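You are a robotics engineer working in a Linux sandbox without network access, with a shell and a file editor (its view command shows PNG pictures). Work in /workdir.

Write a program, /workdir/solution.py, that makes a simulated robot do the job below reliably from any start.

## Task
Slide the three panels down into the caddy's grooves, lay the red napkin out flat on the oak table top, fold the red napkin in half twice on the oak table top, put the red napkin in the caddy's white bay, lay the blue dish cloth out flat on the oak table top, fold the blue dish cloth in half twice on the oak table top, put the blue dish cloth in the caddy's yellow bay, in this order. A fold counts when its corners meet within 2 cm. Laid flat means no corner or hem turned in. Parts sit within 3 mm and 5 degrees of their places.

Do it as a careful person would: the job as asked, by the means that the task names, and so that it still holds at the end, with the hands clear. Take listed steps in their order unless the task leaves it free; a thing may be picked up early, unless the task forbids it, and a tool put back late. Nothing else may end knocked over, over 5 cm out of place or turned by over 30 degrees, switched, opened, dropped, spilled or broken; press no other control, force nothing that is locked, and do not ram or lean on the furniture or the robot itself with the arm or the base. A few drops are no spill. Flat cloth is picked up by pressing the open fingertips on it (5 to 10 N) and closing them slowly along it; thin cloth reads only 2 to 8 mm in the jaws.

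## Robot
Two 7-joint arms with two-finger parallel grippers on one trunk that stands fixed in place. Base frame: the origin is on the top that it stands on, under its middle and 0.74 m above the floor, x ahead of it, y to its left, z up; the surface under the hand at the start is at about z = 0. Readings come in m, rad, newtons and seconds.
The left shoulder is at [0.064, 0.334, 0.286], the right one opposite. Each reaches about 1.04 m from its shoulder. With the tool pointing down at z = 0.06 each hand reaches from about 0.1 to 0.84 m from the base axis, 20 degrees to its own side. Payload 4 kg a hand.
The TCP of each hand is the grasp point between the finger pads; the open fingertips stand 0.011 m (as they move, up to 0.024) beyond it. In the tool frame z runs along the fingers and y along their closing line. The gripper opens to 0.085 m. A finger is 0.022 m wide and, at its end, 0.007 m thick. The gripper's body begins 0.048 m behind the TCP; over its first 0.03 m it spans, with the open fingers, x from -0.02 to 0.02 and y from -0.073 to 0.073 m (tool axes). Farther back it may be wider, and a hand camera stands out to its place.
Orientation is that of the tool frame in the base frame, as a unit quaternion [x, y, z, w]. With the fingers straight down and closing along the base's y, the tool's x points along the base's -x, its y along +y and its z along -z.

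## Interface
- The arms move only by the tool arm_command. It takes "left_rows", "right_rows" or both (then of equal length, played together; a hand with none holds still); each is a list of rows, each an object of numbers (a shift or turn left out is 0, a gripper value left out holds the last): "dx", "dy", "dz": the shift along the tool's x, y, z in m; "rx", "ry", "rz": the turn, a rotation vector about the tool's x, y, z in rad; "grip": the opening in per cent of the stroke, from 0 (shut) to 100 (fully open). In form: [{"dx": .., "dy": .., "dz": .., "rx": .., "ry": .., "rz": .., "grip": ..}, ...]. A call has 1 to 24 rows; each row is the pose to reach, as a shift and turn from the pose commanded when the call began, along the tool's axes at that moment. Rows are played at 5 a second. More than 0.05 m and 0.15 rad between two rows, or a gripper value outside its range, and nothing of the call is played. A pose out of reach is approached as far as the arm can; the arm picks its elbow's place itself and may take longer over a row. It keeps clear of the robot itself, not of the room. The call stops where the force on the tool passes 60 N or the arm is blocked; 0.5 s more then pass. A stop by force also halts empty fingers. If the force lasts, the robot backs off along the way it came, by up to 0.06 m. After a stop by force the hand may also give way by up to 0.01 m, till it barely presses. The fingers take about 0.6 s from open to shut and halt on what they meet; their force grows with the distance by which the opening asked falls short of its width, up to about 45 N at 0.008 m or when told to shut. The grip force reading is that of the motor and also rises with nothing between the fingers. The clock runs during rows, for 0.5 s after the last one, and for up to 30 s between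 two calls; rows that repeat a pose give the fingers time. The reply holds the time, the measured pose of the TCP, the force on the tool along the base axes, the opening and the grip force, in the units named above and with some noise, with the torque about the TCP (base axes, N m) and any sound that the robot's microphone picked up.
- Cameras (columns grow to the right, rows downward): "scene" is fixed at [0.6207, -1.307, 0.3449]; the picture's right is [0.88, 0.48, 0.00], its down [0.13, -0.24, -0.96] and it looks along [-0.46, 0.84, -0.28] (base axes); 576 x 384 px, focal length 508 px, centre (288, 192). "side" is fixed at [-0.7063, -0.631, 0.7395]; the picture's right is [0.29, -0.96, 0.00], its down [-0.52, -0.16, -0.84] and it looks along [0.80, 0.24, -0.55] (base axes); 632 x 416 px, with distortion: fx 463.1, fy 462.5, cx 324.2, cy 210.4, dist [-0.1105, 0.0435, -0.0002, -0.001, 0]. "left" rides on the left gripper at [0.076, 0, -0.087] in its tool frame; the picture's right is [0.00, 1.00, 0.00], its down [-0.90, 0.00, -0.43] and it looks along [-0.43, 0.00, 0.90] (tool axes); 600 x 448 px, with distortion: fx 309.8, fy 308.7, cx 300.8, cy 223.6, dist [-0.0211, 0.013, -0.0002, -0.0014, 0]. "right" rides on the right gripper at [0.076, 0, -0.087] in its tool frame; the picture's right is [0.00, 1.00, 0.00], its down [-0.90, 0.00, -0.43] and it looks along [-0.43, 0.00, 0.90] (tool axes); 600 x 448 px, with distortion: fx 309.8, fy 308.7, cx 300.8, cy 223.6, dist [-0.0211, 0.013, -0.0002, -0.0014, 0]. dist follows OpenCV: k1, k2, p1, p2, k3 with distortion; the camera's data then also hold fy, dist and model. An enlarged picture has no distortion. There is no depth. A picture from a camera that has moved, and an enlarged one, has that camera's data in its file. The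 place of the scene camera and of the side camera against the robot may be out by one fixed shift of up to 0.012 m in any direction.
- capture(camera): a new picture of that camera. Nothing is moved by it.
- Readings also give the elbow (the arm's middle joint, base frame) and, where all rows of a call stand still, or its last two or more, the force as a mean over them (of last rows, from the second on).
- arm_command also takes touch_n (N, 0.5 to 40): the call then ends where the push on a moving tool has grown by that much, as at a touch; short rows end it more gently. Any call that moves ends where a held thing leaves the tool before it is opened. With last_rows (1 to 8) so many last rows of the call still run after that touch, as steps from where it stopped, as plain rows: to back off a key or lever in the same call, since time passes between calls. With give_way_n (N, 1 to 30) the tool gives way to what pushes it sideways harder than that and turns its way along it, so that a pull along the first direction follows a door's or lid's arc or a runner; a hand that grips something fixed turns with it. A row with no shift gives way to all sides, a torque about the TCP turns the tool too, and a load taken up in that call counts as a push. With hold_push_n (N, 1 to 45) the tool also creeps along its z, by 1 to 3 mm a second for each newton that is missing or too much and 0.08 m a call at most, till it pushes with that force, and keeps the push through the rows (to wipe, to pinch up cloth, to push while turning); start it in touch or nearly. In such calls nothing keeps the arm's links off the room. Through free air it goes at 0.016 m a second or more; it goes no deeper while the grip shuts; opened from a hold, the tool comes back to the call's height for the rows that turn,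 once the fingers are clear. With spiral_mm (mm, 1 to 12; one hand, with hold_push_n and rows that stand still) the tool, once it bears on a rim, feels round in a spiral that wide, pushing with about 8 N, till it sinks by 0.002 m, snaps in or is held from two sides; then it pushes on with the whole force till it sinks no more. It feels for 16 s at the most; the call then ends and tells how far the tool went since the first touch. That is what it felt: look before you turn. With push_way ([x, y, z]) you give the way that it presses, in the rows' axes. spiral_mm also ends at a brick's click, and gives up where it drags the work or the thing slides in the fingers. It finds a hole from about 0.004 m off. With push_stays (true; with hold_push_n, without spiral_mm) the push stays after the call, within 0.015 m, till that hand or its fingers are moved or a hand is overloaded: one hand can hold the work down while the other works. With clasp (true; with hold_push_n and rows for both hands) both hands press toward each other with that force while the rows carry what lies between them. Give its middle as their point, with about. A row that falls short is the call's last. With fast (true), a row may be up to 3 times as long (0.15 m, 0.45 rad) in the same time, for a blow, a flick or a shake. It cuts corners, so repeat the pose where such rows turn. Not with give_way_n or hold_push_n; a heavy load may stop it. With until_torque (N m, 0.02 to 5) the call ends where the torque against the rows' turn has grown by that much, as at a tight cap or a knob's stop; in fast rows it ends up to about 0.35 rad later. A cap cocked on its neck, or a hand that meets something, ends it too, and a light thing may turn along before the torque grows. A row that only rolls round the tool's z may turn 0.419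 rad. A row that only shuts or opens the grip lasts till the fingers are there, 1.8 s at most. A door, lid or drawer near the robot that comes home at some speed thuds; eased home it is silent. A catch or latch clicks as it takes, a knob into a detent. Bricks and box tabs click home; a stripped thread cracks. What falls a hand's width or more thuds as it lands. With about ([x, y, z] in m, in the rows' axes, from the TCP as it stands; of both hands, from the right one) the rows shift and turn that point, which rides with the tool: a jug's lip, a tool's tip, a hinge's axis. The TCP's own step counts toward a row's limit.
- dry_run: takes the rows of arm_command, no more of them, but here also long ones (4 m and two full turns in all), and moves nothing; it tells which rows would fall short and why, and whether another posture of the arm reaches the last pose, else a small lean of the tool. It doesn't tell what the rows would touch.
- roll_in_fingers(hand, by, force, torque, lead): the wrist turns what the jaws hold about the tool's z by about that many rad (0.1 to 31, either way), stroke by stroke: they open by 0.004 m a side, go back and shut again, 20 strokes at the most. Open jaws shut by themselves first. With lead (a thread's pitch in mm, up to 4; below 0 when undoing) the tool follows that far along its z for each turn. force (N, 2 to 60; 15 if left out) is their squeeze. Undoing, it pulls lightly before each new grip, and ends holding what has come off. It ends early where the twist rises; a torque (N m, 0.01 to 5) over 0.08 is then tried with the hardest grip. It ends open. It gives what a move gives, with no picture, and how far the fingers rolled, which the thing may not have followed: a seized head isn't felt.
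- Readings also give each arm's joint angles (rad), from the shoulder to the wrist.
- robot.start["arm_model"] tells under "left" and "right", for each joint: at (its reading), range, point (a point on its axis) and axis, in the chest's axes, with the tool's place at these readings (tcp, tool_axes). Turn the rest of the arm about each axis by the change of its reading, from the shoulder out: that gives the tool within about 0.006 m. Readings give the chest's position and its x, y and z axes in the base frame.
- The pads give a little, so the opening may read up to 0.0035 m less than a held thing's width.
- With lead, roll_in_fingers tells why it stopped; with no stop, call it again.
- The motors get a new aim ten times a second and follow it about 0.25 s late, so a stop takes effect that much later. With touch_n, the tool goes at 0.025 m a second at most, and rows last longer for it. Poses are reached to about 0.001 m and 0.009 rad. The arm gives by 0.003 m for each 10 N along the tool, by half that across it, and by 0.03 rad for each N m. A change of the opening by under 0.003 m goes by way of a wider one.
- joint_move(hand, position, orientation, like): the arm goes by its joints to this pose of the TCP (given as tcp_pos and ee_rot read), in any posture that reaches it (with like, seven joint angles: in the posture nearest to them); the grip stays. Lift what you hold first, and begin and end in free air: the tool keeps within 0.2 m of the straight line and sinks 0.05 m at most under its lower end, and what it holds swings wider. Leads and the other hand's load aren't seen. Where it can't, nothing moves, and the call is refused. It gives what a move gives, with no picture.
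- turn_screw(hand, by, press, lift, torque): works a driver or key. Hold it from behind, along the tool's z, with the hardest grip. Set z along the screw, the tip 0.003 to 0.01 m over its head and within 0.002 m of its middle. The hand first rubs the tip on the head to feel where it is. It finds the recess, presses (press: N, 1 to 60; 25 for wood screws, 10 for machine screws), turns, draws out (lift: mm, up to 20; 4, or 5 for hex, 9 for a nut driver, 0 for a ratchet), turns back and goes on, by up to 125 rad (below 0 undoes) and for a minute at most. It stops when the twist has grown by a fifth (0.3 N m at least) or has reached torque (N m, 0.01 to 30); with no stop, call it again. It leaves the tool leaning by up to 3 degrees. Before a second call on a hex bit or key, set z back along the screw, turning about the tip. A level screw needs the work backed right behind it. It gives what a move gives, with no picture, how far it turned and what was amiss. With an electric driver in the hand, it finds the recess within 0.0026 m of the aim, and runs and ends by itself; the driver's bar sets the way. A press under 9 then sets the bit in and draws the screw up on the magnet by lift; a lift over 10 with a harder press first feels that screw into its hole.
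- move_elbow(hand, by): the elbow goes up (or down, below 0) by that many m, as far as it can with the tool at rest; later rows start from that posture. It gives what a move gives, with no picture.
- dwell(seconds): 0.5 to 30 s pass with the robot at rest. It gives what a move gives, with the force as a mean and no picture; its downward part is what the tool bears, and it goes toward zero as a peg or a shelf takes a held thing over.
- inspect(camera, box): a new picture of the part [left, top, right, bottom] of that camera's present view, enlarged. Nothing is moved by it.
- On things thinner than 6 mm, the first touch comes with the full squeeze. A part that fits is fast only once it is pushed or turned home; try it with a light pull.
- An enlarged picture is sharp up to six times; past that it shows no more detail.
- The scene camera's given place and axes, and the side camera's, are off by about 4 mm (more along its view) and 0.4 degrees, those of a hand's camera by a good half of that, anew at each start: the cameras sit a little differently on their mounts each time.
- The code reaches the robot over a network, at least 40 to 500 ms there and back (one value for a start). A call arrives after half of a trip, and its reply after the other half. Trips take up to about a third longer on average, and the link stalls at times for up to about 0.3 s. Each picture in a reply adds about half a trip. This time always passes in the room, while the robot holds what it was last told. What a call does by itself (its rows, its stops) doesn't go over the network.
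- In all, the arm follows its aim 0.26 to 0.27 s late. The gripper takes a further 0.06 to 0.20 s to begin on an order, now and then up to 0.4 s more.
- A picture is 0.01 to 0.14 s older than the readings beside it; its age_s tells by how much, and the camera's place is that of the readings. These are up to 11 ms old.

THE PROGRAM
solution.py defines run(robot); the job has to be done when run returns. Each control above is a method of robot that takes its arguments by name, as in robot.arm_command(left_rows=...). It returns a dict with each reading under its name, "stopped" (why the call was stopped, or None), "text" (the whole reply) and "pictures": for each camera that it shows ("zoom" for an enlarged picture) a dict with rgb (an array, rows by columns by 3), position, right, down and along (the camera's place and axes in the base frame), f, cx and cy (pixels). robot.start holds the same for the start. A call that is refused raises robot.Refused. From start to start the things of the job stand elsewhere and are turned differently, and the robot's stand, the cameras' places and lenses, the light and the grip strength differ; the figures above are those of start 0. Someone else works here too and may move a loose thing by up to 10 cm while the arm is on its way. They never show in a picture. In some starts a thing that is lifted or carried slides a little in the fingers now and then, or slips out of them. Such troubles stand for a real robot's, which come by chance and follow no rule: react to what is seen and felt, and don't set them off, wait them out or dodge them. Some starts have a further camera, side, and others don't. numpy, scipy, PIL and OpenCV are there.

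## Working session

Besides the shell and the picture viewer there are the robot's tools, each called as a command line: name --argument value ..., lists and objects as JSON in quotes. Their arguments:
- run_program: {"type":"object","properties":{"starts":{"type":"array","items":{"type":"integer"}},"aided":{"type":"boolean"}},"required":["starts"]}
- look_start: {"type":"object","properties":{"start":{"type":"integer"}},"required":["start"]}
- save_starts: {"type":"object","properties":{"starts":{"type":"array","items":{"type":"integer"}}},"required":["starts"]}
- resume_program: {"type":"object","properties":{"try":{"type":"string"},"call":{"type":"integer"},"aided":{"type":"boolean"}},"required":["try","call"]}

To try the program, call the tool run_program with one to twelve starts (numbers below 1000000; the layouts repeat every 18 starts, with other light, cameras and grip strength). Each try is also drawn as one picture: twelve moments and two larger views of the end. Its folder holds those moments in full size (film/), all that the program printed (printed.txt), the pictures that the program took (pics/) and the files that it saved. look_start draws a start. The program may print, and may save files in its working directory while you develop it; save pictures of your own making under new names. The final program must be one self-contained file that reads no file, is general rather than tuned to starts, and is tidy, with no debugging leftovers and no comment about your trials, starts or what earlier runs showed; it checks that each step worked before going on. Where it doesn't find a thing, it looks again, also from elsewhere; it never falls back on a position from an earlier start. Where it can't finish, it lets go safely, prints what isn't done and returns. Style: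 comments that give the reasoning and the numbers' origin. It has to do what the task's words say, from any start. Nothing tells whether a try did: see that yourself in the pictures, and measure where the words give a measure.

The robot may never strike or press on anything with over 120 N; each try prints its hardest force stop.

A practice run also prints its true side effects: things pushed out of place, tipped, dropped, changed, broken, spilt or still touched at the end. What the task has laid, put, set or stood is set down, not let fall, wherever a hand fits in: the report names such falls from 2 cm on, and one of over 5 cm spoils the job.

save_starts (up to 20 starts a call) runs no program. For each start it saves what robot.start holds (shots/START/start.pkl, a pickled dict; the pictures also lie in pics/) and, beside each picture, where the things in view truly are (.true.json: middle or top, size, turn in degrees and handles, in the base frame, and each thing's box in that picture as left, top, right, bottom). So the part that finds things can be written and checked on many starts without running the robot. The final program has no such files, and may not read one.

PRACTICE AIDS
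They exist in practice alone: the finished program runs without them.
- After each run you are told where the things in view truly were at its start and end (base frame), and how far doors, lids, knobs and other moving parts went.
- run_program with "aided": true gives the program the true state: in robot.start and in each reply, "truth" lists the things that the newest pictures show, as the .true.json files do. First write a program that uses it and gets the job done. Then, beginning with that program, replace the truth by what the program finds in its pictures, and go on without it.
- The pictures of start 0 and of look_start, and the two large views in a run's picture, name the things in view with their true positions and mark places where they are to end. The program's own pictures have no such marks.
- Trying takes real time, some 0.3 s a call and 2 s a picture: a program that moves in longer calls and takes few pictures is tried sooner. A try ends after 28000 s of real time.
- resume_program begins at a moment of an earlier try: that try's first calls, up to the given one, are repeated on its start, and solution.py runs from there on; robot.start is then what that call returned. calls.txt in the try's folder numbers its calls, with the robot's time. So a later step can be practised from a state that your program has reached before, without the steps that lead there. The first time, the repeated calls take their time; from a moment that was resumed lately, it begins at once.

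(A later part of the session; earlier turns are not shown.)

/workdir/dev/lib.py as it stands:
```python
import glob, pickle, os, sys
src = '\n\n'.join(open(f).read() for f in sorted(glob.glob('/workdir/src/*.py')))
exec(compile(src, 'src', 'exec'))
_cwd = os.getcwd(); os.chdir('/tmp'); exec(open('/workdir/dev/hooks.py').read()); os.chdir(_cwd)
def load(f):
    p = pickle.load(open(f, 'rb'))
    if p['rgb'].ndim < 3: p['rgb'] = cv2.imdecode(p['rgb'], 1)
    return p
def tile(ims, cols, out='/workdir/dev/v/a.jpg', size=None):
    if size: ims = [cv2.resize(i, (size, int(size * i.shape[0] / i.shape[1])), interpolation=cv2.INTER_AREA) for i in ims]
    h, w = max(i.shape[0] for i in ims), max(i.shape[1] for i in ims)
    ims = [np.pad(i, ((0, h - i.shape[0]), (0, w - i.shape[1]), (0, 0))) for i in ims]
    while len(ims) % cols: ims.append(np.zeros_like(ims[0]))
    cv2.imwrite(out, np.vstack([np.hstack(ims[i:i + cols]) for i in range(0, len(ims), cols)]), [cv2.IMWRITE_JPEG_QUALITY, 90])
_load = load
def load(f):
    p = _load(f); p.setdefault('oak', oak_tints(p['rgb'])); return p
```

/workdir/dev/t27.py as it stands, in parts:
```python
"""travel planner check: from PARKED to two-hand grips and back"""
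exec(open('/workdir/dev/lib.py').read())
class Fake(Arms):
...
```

View /workdir/dev/v/a.jpg

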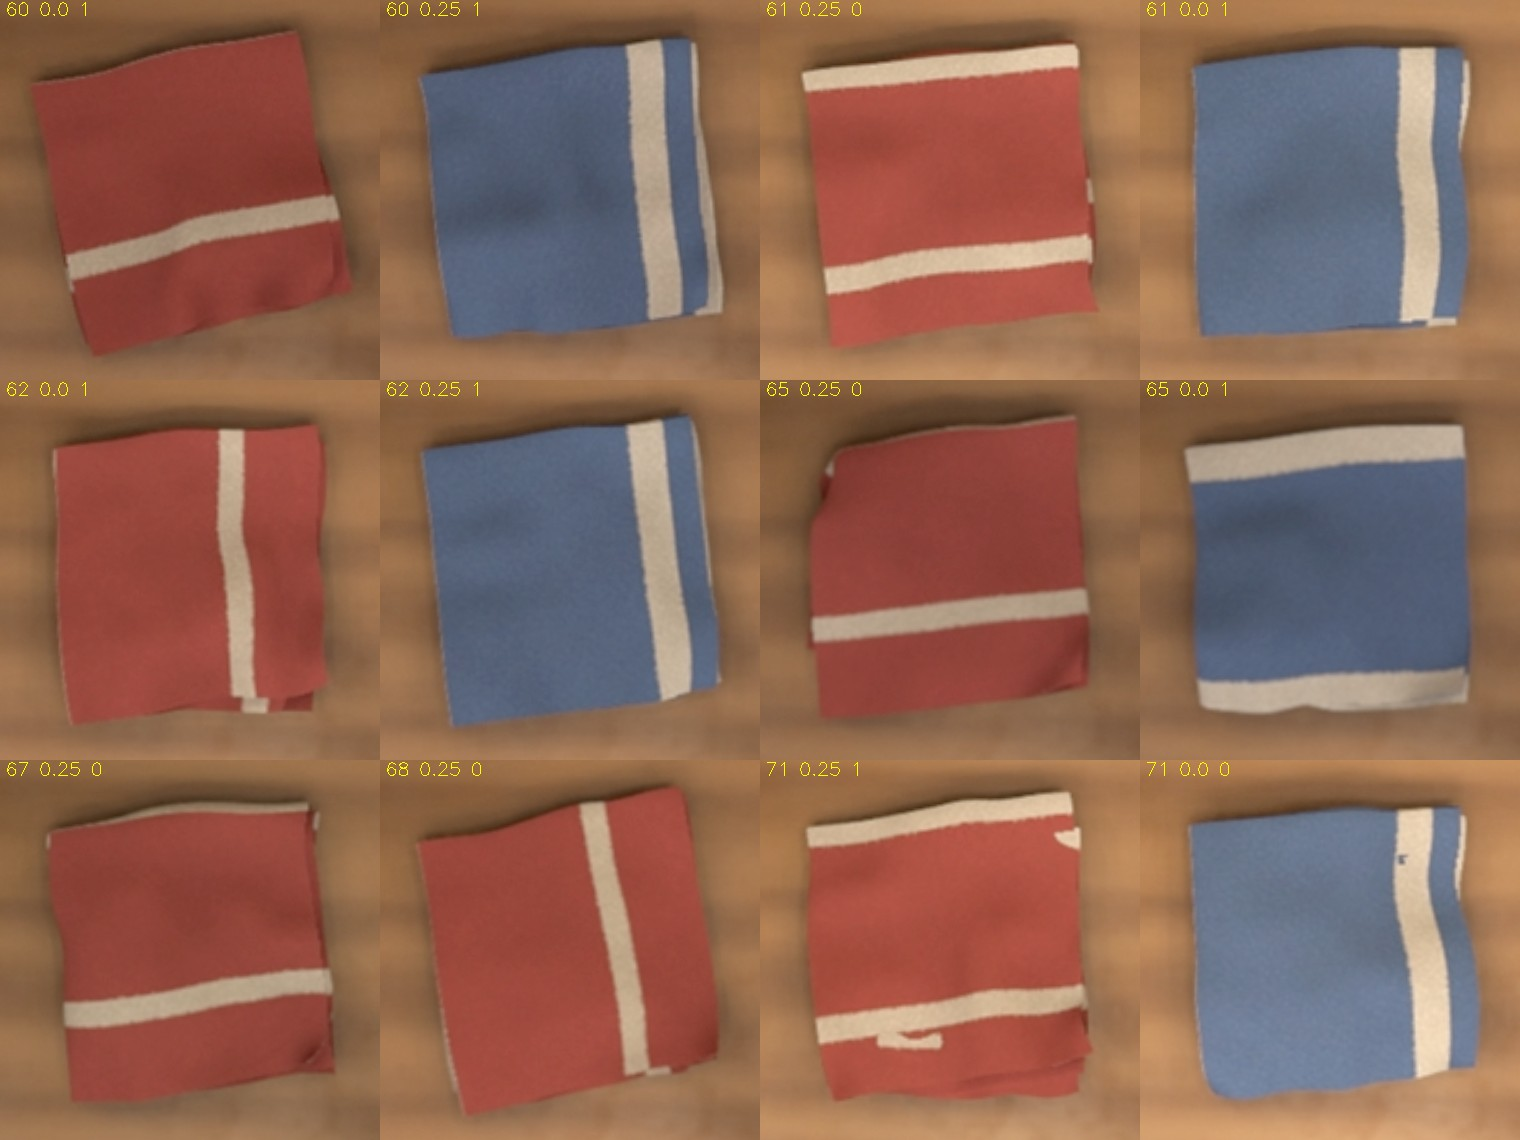

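```bash
cd /workdir; sed -n 1,165p src/c_caddy.py; grep -h "not where" runs/01[5-9]*/log.txt runs/02*/log.txt | cut -d' ' -f3- | sort | uniq -c; grep -l "not where" runs/*/log.txt
```

```text
# ---------------------------------------------------------------------------------------------
# Seeing the caddy and the panels. Their sizes were measured in pictures from above.
# ---------------------------------------------------------------------------------------------

RIM, FLOOR = 0.04, 0.008         # heights of the caddy's walls and of its floor
PITCH = 0.195                    # from groove to groove
POST = 0.013                     # from a groove's middle to the bay's coloured floor
BEAM = 0.1057                    # half the caddy's width
LONG, THICK, TALL = 0.196, 0.009, 0.065      # a panel; its top is level over 80 mm and slopes to 40 mm at the ends
PANEL_CORNERS = np.array([[side * x, y, z - TALL / 2] for x, z in ((LONG / 2, 0), (LONG / 2, 0.04), (0.04, TALL))
                          for side in (-1, 1) for y in (-THICK / 2, THICK / 2)])
STAND = 0.01                     # height of the panels' feet in their stand


def green_mask(picture):
    rg, gb, light = tints(picture['rgb'], picture['oak'])
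    return (rg < -0.33) & (gb > -0.27) & (gb < 0.3) & (light < 2.1)


def corrected(picture, error):
    """The picture's camera, shifted along and turned about its own axes."""
    axes = np.stack([picture[name] for name in ('right', 'down', 'along')], 1)
    right, down, along = (axes @ Rotation.from_rotvec(error[3:]).as_matrix()).T
    return {**picture, 'position': picture['position'] + axes @ error[:3], 'right': right, 'down': down, 'along': along}


def green_ends(picture, pixels, outward, reach):
    """How many pixels outward of each given one the green ends. NaN where no such edge is in reach."""
    steps = np.arange(-reach - 3, reach + 3.1, 0.5)
    uv = (pixels[:, None] + steps[:, None] * outward[:, None]).astype(np.float32)
    green, rgb = (cv2.remap(image.astype(np.float32), uv[..., 0], uv[..., 1], cv2.INTER_LINEAR, borderValue=(np.nan,) * 3)
                  for image in (green_mask(picture), picture['rgb']))
    drops = np.stack([green[:, i - 6:i].mean(1) - green[:, i + 1:i + 7].mean(1) for i in range(6, len(steps) - 6)], 1)
    best = np.argmax(np.nan_to_num(drops) - 0.1 * np.abs(steps[6:-6]) / reach, 1)
    rows = np.arange(len(best))
    # Across the edge one colour blends into the other; the shares add up to its place within a pixel.
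    blend = rgb[rows[:, None], best[:, None] + np.arange(1, 12)]
    change = blend[:, :1] - blend[:, -1:]
    share = ((blend - blend[:, -1:]) * change).sum(2) / ((change ** 2).sum(2) + 1)
    place = steps[best + 1] + 0.5 * (np.clip(share, 0, 1).sum(1) - 0.5)
    return np.where(drops[rows, best] > 0.6, place, np.nan)


class Body:
    """A green thing of known shape that stands at xy, with its length along `yaw`."""

    def __init__(self, xy, yaw):
        self.xy, self.yaw, self.match = np.array(xy, float), yaw, 0.0

    @property
    def along(self):
        return direction(self.yaw)

    def placed(self, points):
        points = np.asarray(points, float)
        level = self.xy + points[..., :1] * self.along + points[..., 1:2] * perp(self.along)
        return np.concatenate([level, points[..., 2:]], -1)

    def solids(self):
        """The corners of each of its blocks, in the base frame."""
        return [self.placed([[x, y, z] for x in xs for y in ys for z in (0, top)]) for xs, ys, top in self.blocks]

    def height(self, xy):
        """Its height at these places, with a margin of 1.5 mm round each block."""
        x, y = (xy - self.xy) @ self.along, (xy - self.xy) @ perp(self.along)
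        return np.max([top * (np.abs(x - np.mean(xs)) < np.ptp(xs) / 2 + 0.0015) * (np.abs(y - np.mean(ys)) < np.ptp(ys) / 2 + 0.0015)
                       for xs, ys, top in self.blocks], 0)

    def edge_points(self, picture, reach):
        """Points along the edges (own frame), where the picture shows them, the normals there, and the share found."""
        points, pixels, normals = [], [], []
        for a, b, inside in self.edges(picture):
            line = np.linspace(a, b, max(4, int(norm(np.subtract(a, b)) / 0.005)) + 2)[1:-1]
            uv = project(picture, self.placed(line))
            normal = perp(unit(uv[-1] - uv[0]))
            normal *= np.sign(normal @ (uv[0] - project(picture, self.placed(inside))))
            points, pixels, normals = points + list(line), pixels + list(uv), normals + [normal] * len(line)
        points, pixels, normals = np.array(points), np.array(pixels), np.array(normals)
        shift = green_ends(picture, pixels, normals, reach)
        shown = ((pixels > 6) & (pixels < np.array(picture['rgb'].shape[1::-1]) - 7)).all(1)
        found = shown & np.isfinite(shift)
        return points[found], (pixels + shift[:, None] * normals)[found], normals[found], found.sum() / max(shown.sum(), 20)

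    def fit(self, pictures, calibrate=False):
        """Moves the body till its edges lie on the pictures'. Returns the camera's error, if asked to find it."""
        error = np.zeros(6)
        for reach in (20, 8, 3):
            views = [self.edge_points(corrected(picture, error), reach) for picture in pictures]
            self.match = min(view[3] for view in views)
            if self.match < 0.1:
                break
            first = np.r_[self.xy, self.yaw, np.zeros(6 * calibrate)]
            # What the edges leave open stays as it was. The camera's mount is good to 3 mm and 0.3 degrees.
            spread = np.r_[0.03, 0.03, 0.2, [0.003] * 3, [0.005] * 3][:len(first)]

            def misfit(step):
                values = first + step * spread
                self.xy, self.yaw, error[:len(values) - 3] = values[:2], values[2], values[3:]
                off = np.concatenate([((project(corrected(picture, error), self.placed(points)) - pixels) * normals).sum(1)
                                      for picture, (points, pixels, normals, _) in zip(pictures, views)])
                return np.r_[np.arcsinh(off / 0.5), 2 * step]      # arcsinh tames the false edges
            misfit(least_squares(misfit, np.zeros(len(first))).x)
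        return error


class Caddy(Body):
    """Its length runs from the white bay to the yellow one."""

    # Blocks (x range, y range, top): the sills, the walls and the posts are green; the last is the floor.
    blocks = ([((x - POST, x + POST), (-BEAM, BEAM), FLOOR) for x in (-PITCH, 0, PITCH)]
              + [((-PITCH, PITCH), (side * 0.096, side * BEAM), RIM) for side in (-1, 1)]
              + [((x - POST, x + POST), (side * 0.085, side * BEAM), RIM) for x in (-PITCH, 0, PITCH) for side in (-1, 1)]
              + [((-PITCH, PITCH), (-BEAM, BEAM), FLOOR)])

    @classmethod
    def find(cls, picture, xy):
        view = TopView(picture, xy, 0.4, FLOOR, 0.002)
        rg, gb, light = tints(view.rgb, picture['oak'])
        bordered = cv2.dilate(opened(view.redrawn(green_mask(picture)), 1), disc(3)) > 0
        middles = []
        for floor in ((gb < -0.27) & (gb > -0.6) & (light > 1.6), (gb > 0.35) & (rg < 0.1)):
            count, labels, stats, centres = cv2.connectedComponentsWithStats(opened(floor & view.seen, 2))
            bays = [i for i in range(1, count) if stats[i, 4] * view.scale ** 2 > 0.012 and bordered[labels == i].sum() > 50]
            if not bays:
                return None
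            middles.append(view.place(centres[max(bays, key=lambda i: stats[i, 4])]))
        return cls(np.mean(middles, 0), heading(middles[1] - middles[0])) if abs(norm(middles[1] - middles[0]) - PITCH) < 0.05 else None

    def edges(self, picture):
        """The walls' outer rims against the oak, and the green sills against the bays' floors."""
        rims = [([-0.2, y, RIM], [0.2, y, RIM], [0, 0, RIM]) for y in (-BEAM, BEAM)]
        sills = [([x + side * POST, -0.065, FLOOR], [x + side * POST, 0.065, FLOOR], [x, 0, FLOOR])
                 for x, side in ((-PITCH, 1), (0, -1), (0, 1), (PITCH, -1))]
        return rims + sills

    def groove(self, index):
        return self.xy + index * PITCH * self.along

    def bay(self, colour):
        return self.groove(-0.5 if colour == 'red' else 0.5)


class Panel(Body):
    """A panel standing on its long edge, with its foot at the given height."""

    def __init__(self, xy, yaw, foot=STAND):
        super().__init__(xy, yaw)
        self.foot, self.corners = foot, PANEL_CORNERS + [0, 0, foot + TALL / 2]
        self.blocks = [((-LONG / 2, LONG / 2), (-THICK / 2, THICK / 2), foot + TALL)]

    def edges(self, picture):
        """The upper part of the outline; the stand's rails hide the foot."""
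        ring = self.corners[cv2.convexHull(project(picture, self.placed(self.corners)).astype(np.float32), returnPoints=False)[:, 0]]
        middle = self.corners.mean(0)
        return [(a, b, middle) for a, b in zip(ring, np.roll(ring, 1, 0)) if min(a[2], b[2]) > self.foot + 0.01]

    def solids(self):
        return [self.placed(self.corners)]


class Stand(Body):
    """The wooden stand: a plate with a pair of rails for each of its three slots, 46 mm apart."""

    blocks = [((-0.1, 0.1), (-0.07, 0.07), STAND)] + [((-0.075, 0.075), (y - 0.013, y + 0.013), 0.024) for y in (-0.046, 0, 0.046)]

      1 TROUBLE the caddy is not where it was
      7 TROUBLE the panel is not where it was
runs/018_start10/log.txt
runs/018_start7/log.txt
```

```bash
cd /workdir; python3 - <<'E'
exec(open('dev/lib.py').read())
ims=[]
for s in (60,71):
    for f in sorted(glob.glob(f'runs/021_start{s}/x*_zhover.jpg')):
        im=cv2.imread(f); cv2.putText(im,f'{s}:'+os.path.basename(f)[1:-4],(5,40),0,1.2,(0,255,255),2); ims.append(im)
tile(ims,4,size=480)
E
```

```text
(no output)
```

View /workdir/dev/v/a.jpg

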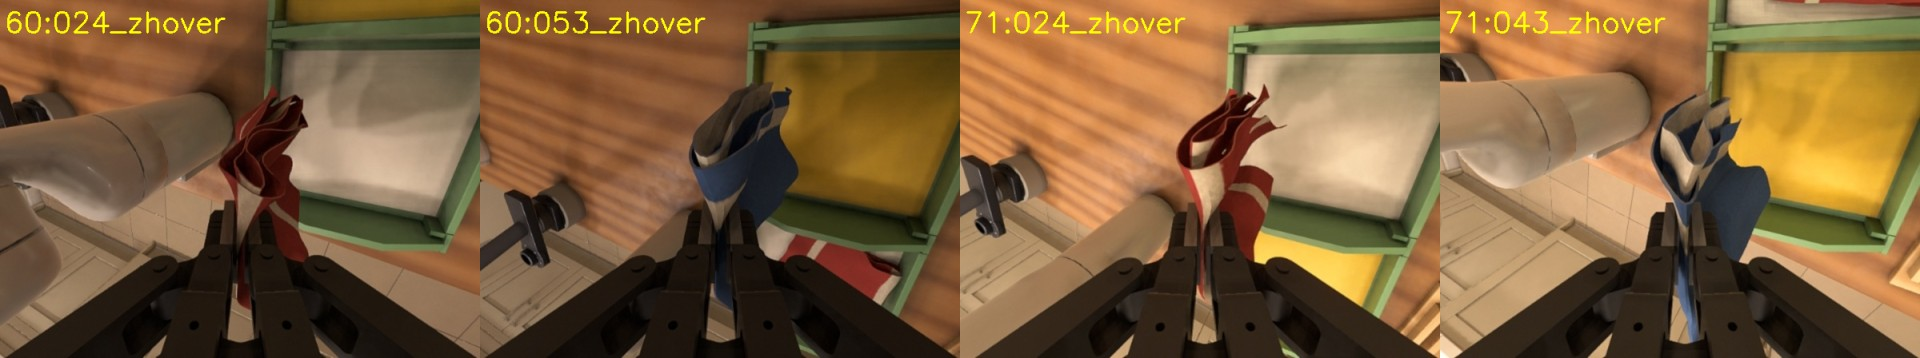

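```bash
cd /workdir; ls; ls src dev | head -120; wc -l src/*
```

```text
dev
pics
runs
shots
solution.py
src
start0
dev:
a_core_021.py
base0.py
build.py
cl.sh
cloth0.py
e_cloth_020.py
e_cloth_021.py
e_cloth_old.py
exp1.py
exp10.py
exp11.py
exp12.py
exp13.py
exp14.py
exp15.py
exp16.py
exp17.py
exp2.py
exp3.py
exp4.py
exp5.py
exp6.py
exp7.py
exp8.py
exp9.py
grid.py
hooks.py
lib.py
mock.py
mock2.py
pl.sh
pre.txt
seq.py
sheet.py
t1.py
t10.py
t11.py
t12.py
t13.py
t14.py
t15.py
t16.py
t17.py
t18.py
t19.py
t2.py
t20.py
t21.py
t22.py
t23.py
t24.py
t25.py
t26.py
t27.py
t3.py
t4.py
t5.py
t6.py
t7.py
t8.py
t9.py
v

src:
a_core.py
b_see.py
c_caddy.py
d_panels.py
e_cloth.py
  383 src/a_core.py
  196 src/b_see.py
  223 src/c_caddy.py
  357 src/d_panels.py
  502 src/e_cloth.py
 1661 total
```

```bash
cd /workdir; cat src/a_core.py
```

```text
import re
from itertools import combinations, product

import cv2
import numpy as np
from scipy.optimize import least_squares, minimize
from scipy.spatial.transform import Rotation

# ---------------------------------------------------------------------------------------------
# Geometry. Metres, radians and newtons, in the base frame.
# ---------------------------------------------------------------------------------------------

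HANDS = ('left', 'right')
OTHER = {'left': 'right', 'right': 'left'}
SIDE = {'left': 1, 'right': -1}
BASE = {'left': np.array([0.06, 0.33]), 'right': np.array([0.06, -0.33])}    # the arms' first axes
SHOULDER_Z, UPPER_ARM, FOREARM, HAND = 0.286, 0.42, 0.314, 0.31              # from the arm model
CAMERA = np.array([0.076, 0.0, -0.087])      # the hand camera in the tool frame
TIP = 0.025                                  # TCP height at which half-shut fingertips touch the table
STROKE = 0.085
EMPTY = 0.0005                               # shut jaws read up to 0.3 mm, one layer of cloth 0.7 mm
WALL_X = 0.70                                # a wall stands behind the table's far edge
CRUISE = 0.17                                # TCP height that clears everything on the table
UPRIGHT = np.zeros(2)
X, Y = np.array([1.0, 0.0]), np.array([0.0, 1.0])
WORK = np.array([0.41, 0.0])                 # the middle of the free oak that both hands reach


class Trouble(Exception):
    """A move did not go as planned; the step that asked for it lets go and looks again."""


class GiveUp(Exception):
    """A step has used up its attempts."""


def unit(v):
    v = np.asarray(v, float)
    return v / (np.linalg.norm(v) + 1e-12)


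def norm(v):
    return float(np.linalg.norm(v))


def perp(v):
    return np.array([-v[1], v[0]])


def heading(v):
    return float(np.arctan2(v[1], v[0]))


def direction(angle):
    return np.array([np.cos(angle), np.sin(angle)])


def wrap(angle, period=2 * np.pi):
    return (angle + period / 2) % period - period / 2


def turned(v, angle):
    return np.cos(angle) * np.asarray(v) + np.sin(angle) * perp(v)


def at(xy, z):
    return np.array([xy[0], xy[1], z], float)


class Pose:
    """A hand's pose: TCP, yaw, lean and jaw opening (None holds the last one).

    At yaw 0 the jaws close along y and the camera is on the -x side. The lean is a level vector
    that points the way the wrist is tipped; its length is the angle from the vertical."""

    def __init__(self, p, yaw, lean=UPRIGHT, gap=None):
        self.p, self.yaw, self.lean, self.gap = np.array(p, float), yaw, np.array(lean, float), gap

    @property
    def R(self):
        tip = Rotation.from_rotvec(at(perp(self.lean), 0)) * Rotation.from_rotvec([0, 0, self.yaw])
        return tip.as_matrix() @ np.diag([-1.0, 1.0, -1.0])

    @classmethod
    def from_axes(cls, p, R, gap=None):
        pose = cls(p, 0.0, unit(-R[:2, 2]) * np.arccos(np.clip(-R[2, 2], -1, 1)), gap)
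        return pose.but(yaw=-Rotation.from_matrix(pose.R.T @ R).as_rotvec()[2])

    def but(self, xy=None, z=None, shift=(0, 0), rise=0.0, **changes):
        p = at(self.p if xy is None else xy, self.p[2] if z is None else z) + at(shift, rise)
        return Pose(**{'p': p, 'yaw': self.yaw, 'lean': self.lean, 'gap': self.gap, **changes})

    def toward(self, other, f):
        return Pose(self.p + f * (other.p - self.p), self.yaw + f * (other.yaw - self.yaw),
                    self.lean + f * (other.lean - self.lean), other.gap)


def finger_length(gap):
    """How far the fingertips stand beyond the TCP: they swing on 57 mm links, back by 13 mm when open."""
    return 0.0245 - 0.057 * (1 - np.sqrt(1 - (gap / 0.114 - 0.09) ** 2))


def fingertips(xy, height, yaw, lean=UPRIGHT, gap=None):
    """The pose that puts the fingertips over xy, that high above the table."""
    pose = Pose(at(xy, height), yaw, lean, gap)
    return pose.but(p=pose.p - finger_length(gap or 0.0) * pose.R[:, 2])


def wrist(pose):
    return pose.p - HAND * pose.R[:, 2]


def elbow(hand, pose):
    """The arm carries its elbow up."""
    shoulder = at(BASE[hand], SHOULDER_Z)
    span, u = norm(wrist(pose) - shoulder), unit(wrist(pose) - shoulder)
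    along = np.clip((UPPER_ARM ** 2 - FOREARM ** 2 + span ** 2) / (2 * span), -UPPER_ARM, UPPER_ARM)
    return shoulder + along * u + np.sqrt(UPPER_ARM ** 2 - along ** 2) * unit([0, 0, 1] - u[2] * u)


def bearing(hand, pose):
    return heading(wrist(pose)[:2] - BASE[hand])


def yaw_range(hand, pose):
    """The last joint has one turn of travel, which ends where the camera faces the arm's base."""
    return bearing(hand, pose) + 0.17, bearing(hand, pose) + 2 * np.pi - 0.17


def joint_angles(hand, pose):
    """The posture with the elbow up, exact for a hand that leans in the arm's plane."""
    upper, fore = elbow(hand, pose) - at(BASE[hand], SHOULDER_Z), wrist(pose) - elbow(hand, pose)
    turn = bearing(hand, pose)
    bends = [np.arccos(np.clip(unit(a) @ unit(b), -1, 1)) for a, b in ((upper, fore), (fore, pose.R[:, 2]))]
    return [-SIDE[hand] * turn, np.arctan2(upper[:2] @ direction(turn), upper[2]), 0.0, bends[0], 0.0, bends[1],
            SIDE[hand] * (turn + np.pi - pose.yaw)]


def reachable(hand, pose, slack=0.0):
    """The elbow's range keeps the wrist 0.25 to 0.72 m from the shoulder, and the wrist bends by 2.04 rad at most."""
    low, high = yaw_range(hand, pose)
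    far = max(wrist(pose)[0] + 0.06, (pose.p + pose.R @ CAMERA)[0] + 0.04)
    near = min(norm(p[:2] - BASE[hand]) for p in (pose.p, wrist(pose)))
    span = norm(wrist(pose) - at(BASE[hand], SHOULDER_Z))
    return (0.26 < span < 0.71 and near > 0.13 and far < WALL_X and low - slack <= pose.yaw <= high + slack
            and joint_angles(hand, pose)[5] < 2.02)


def ease(hand, pose):
    """How far the wrist is from the end of its reach, and from where the arm starts to twist."""
    return min(0.71 - norm(wrist(pose) - at(BASE[hand], SHOULDER_Z)), norm(wrist(pose)[:2] - BASE[hand]) - 0.25)


def round_base(hand, a, b):
    """Waypoints from a to b. A wide swing keeps 0.4 m from the arm's base: nearer in, the arm twists its elbow aside."""
    turn = bearing(hand, b) - bearing(hand, a)
    way = []
    for f in (0.1, 0.3, 0.5, 0.7, 0.9):
        pose = a.toward(b, f)
        offset, least = wrist(pose)[:2] - BASE[hand], min(0.4, 0.45 * abs(turn)) * (1.0 if 0.2 < f < 0.8 else 0.85)
        way.append(pose if norm(offset) > least else pose.but(shift=least * direction(bearing(hand, a) + f * turn) - offset))
    return way + [b]


def yaws_for(hand, xy, closing, lean=UPRIGHT, z=TIP):
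    """The yaws at which the hand can stand at xy with its jaws closing along the given line."""
    yaws = heading(closing) + np.pi / 2 + np.pi * np.arange(-3, 4)
    return [yaw for yaw in yaws if reachable(hand, Pose(at(xy, z), yaw, lean))]


# Spheres (x, y, z, radius; tool frame) round fingers, knuckles, wrist and camera housing.
HAND_BALLS = np.array([
    [0, 0.03, -0.005, 0.02], [0, -0.03, -0.005, 0.02], [0, 0.047, -0.06, 0.027], [0, -0.047, -0.06, 0.027],
    [0, 0, -0.1, 0.045], [0, 0, -0.15, 0.047], [0, 0, -0.2, 0.047], [0, 0, -0.25, 0.047], [0, 0, -0.31, 0.06],
    [0.078, 0, -0.095, 0.04], [0.055, 0.028, -0.165, 0.027], [0.055, -0.028, -0.165, 0.027]])


def arm_balls(hand, pose):
    """Spheres along a whole arm."""
    w, e, shoulder = wrist(pose), elbow(hand, pose), at(BASE[hand], SHOULDER_Z)
    t = np.linspace(0, 1, 7)[1:, None]
    centres = np.vstack([pose.p + HAND_BALLS[:, :3] @ pose.R.T, w + (e - w) * t, e + (shoulder - e) * t])
    return centres, np.r_[HAND_BALLS[:, 3], [0.048] * 12]


def clearance(poses):
    """The least distance between the two arms. The robot's own guard leaves out the hand cameras."""
    (a, ra), (b, rb) = (arm_balls(hand, poses[hand]) for hand in HANDS)
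    return (np.linalg.norm(a[:, None] - b[None], axis=2) - ra[:, None] - rb[None]).min()


# ---------------------------------------------------------------------------------------------
# Moving the arms
# ---------------------------------------------------------------------------------------------

# Well inside the table's edges, so that whatever still hangs from a finger would land on the table.
PARKED = {'left': Pose([0.40, 0.24, 0.3], 1.25 * np.pi, gap=STROKE),
          'right': Pose([0.42, -0.3, 0.3], 0.75 * np.pi, gap=STROKE)}
ASIDE = {'left': PARKED['left'].but(xy=(0.38, 0.46)), 'right': PARKED['right'].but(xy=(0.42, -0.46))}      # out of the other arm's way


def stand_aside(hand, yaw):
    return ASIDE[hand].but(yaw=np.clip(yaw, *yaw_range(hand, ASIDE[hand])), gap=None)


def drawing_apart(poses):
    """Stages that take the hands from each other and toward their own sides, each the best of a few short steps."""
    def merit(stage):
        return min(clearance(stage), 0.08) + 0.25 * (stage['left'].p - stage['right'].p)[1]

    stages = [poses]
    while merit(stages[-1]) < 0.16 and len(stages) < 16:      # reached with 0.08 m of room and 0.32 m between the hands
        steps = [(hand, stages[-1][hand].but(shift=0.035 * direction(k * np.pi / 4))) for hand in HANDS for k in range(8)]
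        stages.append(max(({**stages[-1], hand: pose} for hand, pose in steps if reachable(hand, pose, np.pi)), key=merit, default=poses))
    return stages


def crossings(start, end):
    """Orders in which two hands can get from start to end: at once, in turn, or with one or both stepping aside."""
    aside, swung = ({h: stand_aside(h, poses[h].yaw) for h in HANDS} for poses in (start, end))
    yield [end]
    for first, second in OTHER.items():
        yield [{first: end[first], second: start[second]}, end]
        yield [{first: start[first], second: aside[second]}, {first: end[first], second: swung[second]}, end]
        yield [aside, swung, {first: end[first], second: swung[second]}, end]


class Arms:
    """Turns waypoints in the base frame into arm_command rows and keeps the latest readings."""

    def __init__(self, robot):
        self.robot, self.reading = robot, robot.start
        self.camera_error, self.oak = {}, {}

    def call(self, control, **arguments):
        try:
            reply = getattr(self.robot, control)(**arguments)
        except self.robot.Refused as refusal:
            raise Trouble('%s refused: %s' % (control, refusal))
        if 'left_tcp_pos' in reply:
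            self.reading = reply
        dev_call(self, control, reply)  #DEV
        return reply

    def width(self, hand):
        return self.reading[hand + '_gripper_width']

    def holding(self):
        return [hand for hand in HANDS if self.width(hand) > EMPTY and self.reading[hand + '_grip_force'] > 5]

    def force(self, hand):
        return np.array(self.reading.get(hand + '_mean force', self.reading[hand + '_ft_force']), float)

    def frame(self, hand):
        return np.array(self.reading[hand + '_tcp_pos'], float), Rotation.from_quat(self.reading[hand + '_ee_rot']).as_matrix()

    def pose(self, hand):
        pose = Pose.from_axes(*self.frame(hand))
        # The last joint's reading tells which of the yaws a full turn apart this one is.
        rough = bearing(hand, pose) + np.pi - SIDE[hand] * self.reading[hand + '_joint angles'][6]
        return pose.but(yaw=rough + wrap(pose.yaw - rough))

    def tips(self, hand):
        p, R = self.frame(hand)
        return p + finger_length(self.width(hand)) * R[:, 2]

    def poses(self):
        return {hand: self.pose(hand) for hand in HANDS}

    @staticmethod
    def rows_between(start, ways, step):
        """Cuts waypoints (a pose or a list for each hand) into rows within the 0.05 m, 0.15 rad limit."""
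        ways = {hand: way if isinstance(way, list) else [way] for hand, way in ways.items()}
        rows, now = [], start
        for k in range(max(map(len, ways.values()))):
            goal = {hand: way[min(k, len(way) - 1)] for hand, way in ways.items()}
            count = max(max(norm(g.p - now[h].p) / step, np.hypot(g.yaw - now[h].yaw, norm(g.lean - now[h].lean)) / 0.13)
                        for h, g in goal.items())
            count = max(1, int(np.ceil(count)))
            rows += [{h: now[h].toward(g, i / count) for h, g in goal.items()} for i in range(1, count + 1)]
            now = goal
        return rows

    def move(self, ways, step=0.04, **options):
        """Plays the waypoints at `step` metres a row (5 rows a second). Returns True if a touch ended it."""
        rows = self.rows_between(self.poses(), ways, step)
        if min(clearance({**self.poses(), **row}) for row in rows) < min(0.005, clearance(self.poses()) - 0.003):
            raise Trouble('the arms would meet')
        while rows:
            part = rows[:int(np.ceil(len(rows) / np.ceil(len(rows) / 24)))]
            holding = self.holding()
            commands = {hand + '_rows': [self.row(hand, row[hand]) for row in part] for hand in ways}
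            stopped = self.call('arm_command', **commands, **options)['stopped']
            off = max(norm(self.pose(hand).p - part[-1][hand].p) for hand in ways)
            if stopped and 'as much as was asked' in stopped:
                return True
            if stopped and 'left the tool' in stopped and set(holding) <= set(self.holding()):
                # A loop of cloth has only given way to fewer layers: go on from that row.
                rows = rows[int(re.search(r'\d+', stopped)[0]) - 1:]
                rows = self.rows_between(self.poses(), rows[0], step) + rows[1:]
            elif stopped or (off > (0.015 if len(part) == len(rows) else 0.05) and 'hold_push_n' not in options):
                raise Trouble(stopped or 'a hand fell short')
            else:
                rows = rows[len(part):]
        return False

    def row(self, hand, pose):
        p, R = self.frame(hand)
        values = np.r_[R.T @ (pose.p - p), Rotation.from_matrix(R.T @ pose.R).as_rotvec()]
        row = dict(zip(('dx', 'dy', 'dz', 'rx', 'ry', 'rz'), map(float, values)))
        if pose.gap is not None:
            row['grip'] = float(np.clip(100 * pose.gap / STROKE, 0, 100))
        return row

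    def travel(self, goals):
        """Takes the hands up, across and to their goals, in the shortest of the orders that keep the arms apart."""
        now = self.poses()
        up = {h: now[h].but(z=max(now[h].p[2], CRUISE)) for h in HANDS}
        over = {**up, **{h: g.but(z=max(g.p[2], CRUISE)) for h, g in goals.items()}}
        lift = [up] * any(now[h].p[2] < CRUISE - 0.005 for h in HANDS)
        sink = [{**over, **goals}] * any(g.p[2] < CRUISE for g in goals.values())
        room, options = min(0.03, min(map(clearance, [up, over] + sink)) - 0.003), []
        for parting in (lambda poses: [poses], drawing_apart):      # hands side by side part first, and come together last
            (*leaving, start), (*arriving, end) = parting(up), parting(over)
            for plan in crossings(start, end):
                stages = lift + (leaving + [start])[1:]
                for a, b in zip([start] + plan, plan):
                    swings = any(abs(bearing(h, b[h]) - bearing(h, a[h])) > 0.5 for h in HANDS)
                    stages += [dict(zip(HANDS, pair)) for pair in zip(*(round_base(h, a[h], b[h]) for h in HANDS))] if swings else [b]
                ways = {h: [stage[h] for stage in stages + arriving[::-1] + sink] for h in HANDS}
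                rows = self.rows_between(now, ways, 0.045)
                options.append((max(0.0, room - min(map(clearance, rows))), len(rows), ways))
                if len(plan) == 1 and not options[-1][0]:
                    break
            shortfall, _, ways = min(options, key=lambda option: option[:2])
            if not shortfall:
                break
        self.move(ways, step=0.045)

    def untwist(self, hand, pose):
        """The arm picks its elbow's place itself. If that has wandered aside, goes to the pose with the elbow up."""
        angles = self.reading[hand + '_joint angles']
        if abs(angles[2]) > 1.5 or norm(self.reading[hand + '_elbow'] - elbow(hand, self.pose(hand))) > 0.12:
            say('UNTWIST', hand, angles)  #DEV
            self.call('joint_move', hand=hand, position=pose.p.tolist(), orientation=Rotation.from_matrix(pose.R).as_quat().tolist(),
                      like=[float(angle) for angle in joint_angles(hand, pose)])
            say('UNTWISTED', self.reading[hand + '_joint angles'])  #DEV

    def park(self):
        """Takes the empty hands up and aside, also from a posture in which plain rows fall short."""
        try:
            self.travel({hand: PARKED[hand].but(gap=None) for hand in HANDS})
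        except Trouble as trouble:
            say('PARK', trouble)  #DEV
        for hand in HANDS:
            self.untwist(hand, PARKED[hand])

    def picture(self, camera, box=None):
        if box is None:
            picture = self.call('capture', camera=camera)['pictures'][camera]
        else:
            picture = self.call('inspect', camera=camera, box=[int(v) for v in box])['pictures']['zoom']
        # A camera's first picture is a wide one; a later close-up may show too little oak to go by.
        own = oak_tints(picture['rgb'])
        first = self.oak.setdefault(camera, own)
        oak = (first[0], first[1], max(first[2], own[2]))      # the exposure adapts from picture to picture
        return corrected({**picture, 'oak': oak}, self.camera_error.get(camera, np.zeros(6)))

    def look_down(self, hand, xy, height, yaw):
        """A picture from above xy, or as near to there as the arm gets. The frame's upper part is clear of the fingers."""
        gap = None if hand in self.holding() else STROKE
        views = (Pose(at(xy + pull * unit(PARKED[hand].p[:2] - xy), height), yaw + turn, 0.2 * direction(yaw + turn), gap)
                 for pull in np.arange(0, 0.6, 0.02) for turn in np.pi * np.array([0, 1, -1, 0.5, -0.5]))
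        pose = next(pose for pose in (view.but(p=view.p - view.R @ CAMERA) for view in views) if reachable(hand, pose))
        self.travel({hand: pose, OTHER[hand]: PARKED[OTHER[hand]]})
        self.untwist(hand, pose)
        self.untwist(OTHER[hand], PARKED[OTHER[hand]])
        self.move({hand: pose})      # one row at rest, so that picture and readings agree
        return self.picture(hand, [122, 0, 478, 266])

    def bear(self, hand, way, push, step=0.04):
        """Plays the waypoints while the tool keeps up that push straight down."""
        self.move({hand: way}, step, hold_push_n=push, push_way=(-self.frame(hand)[1][2]).tolist())
```

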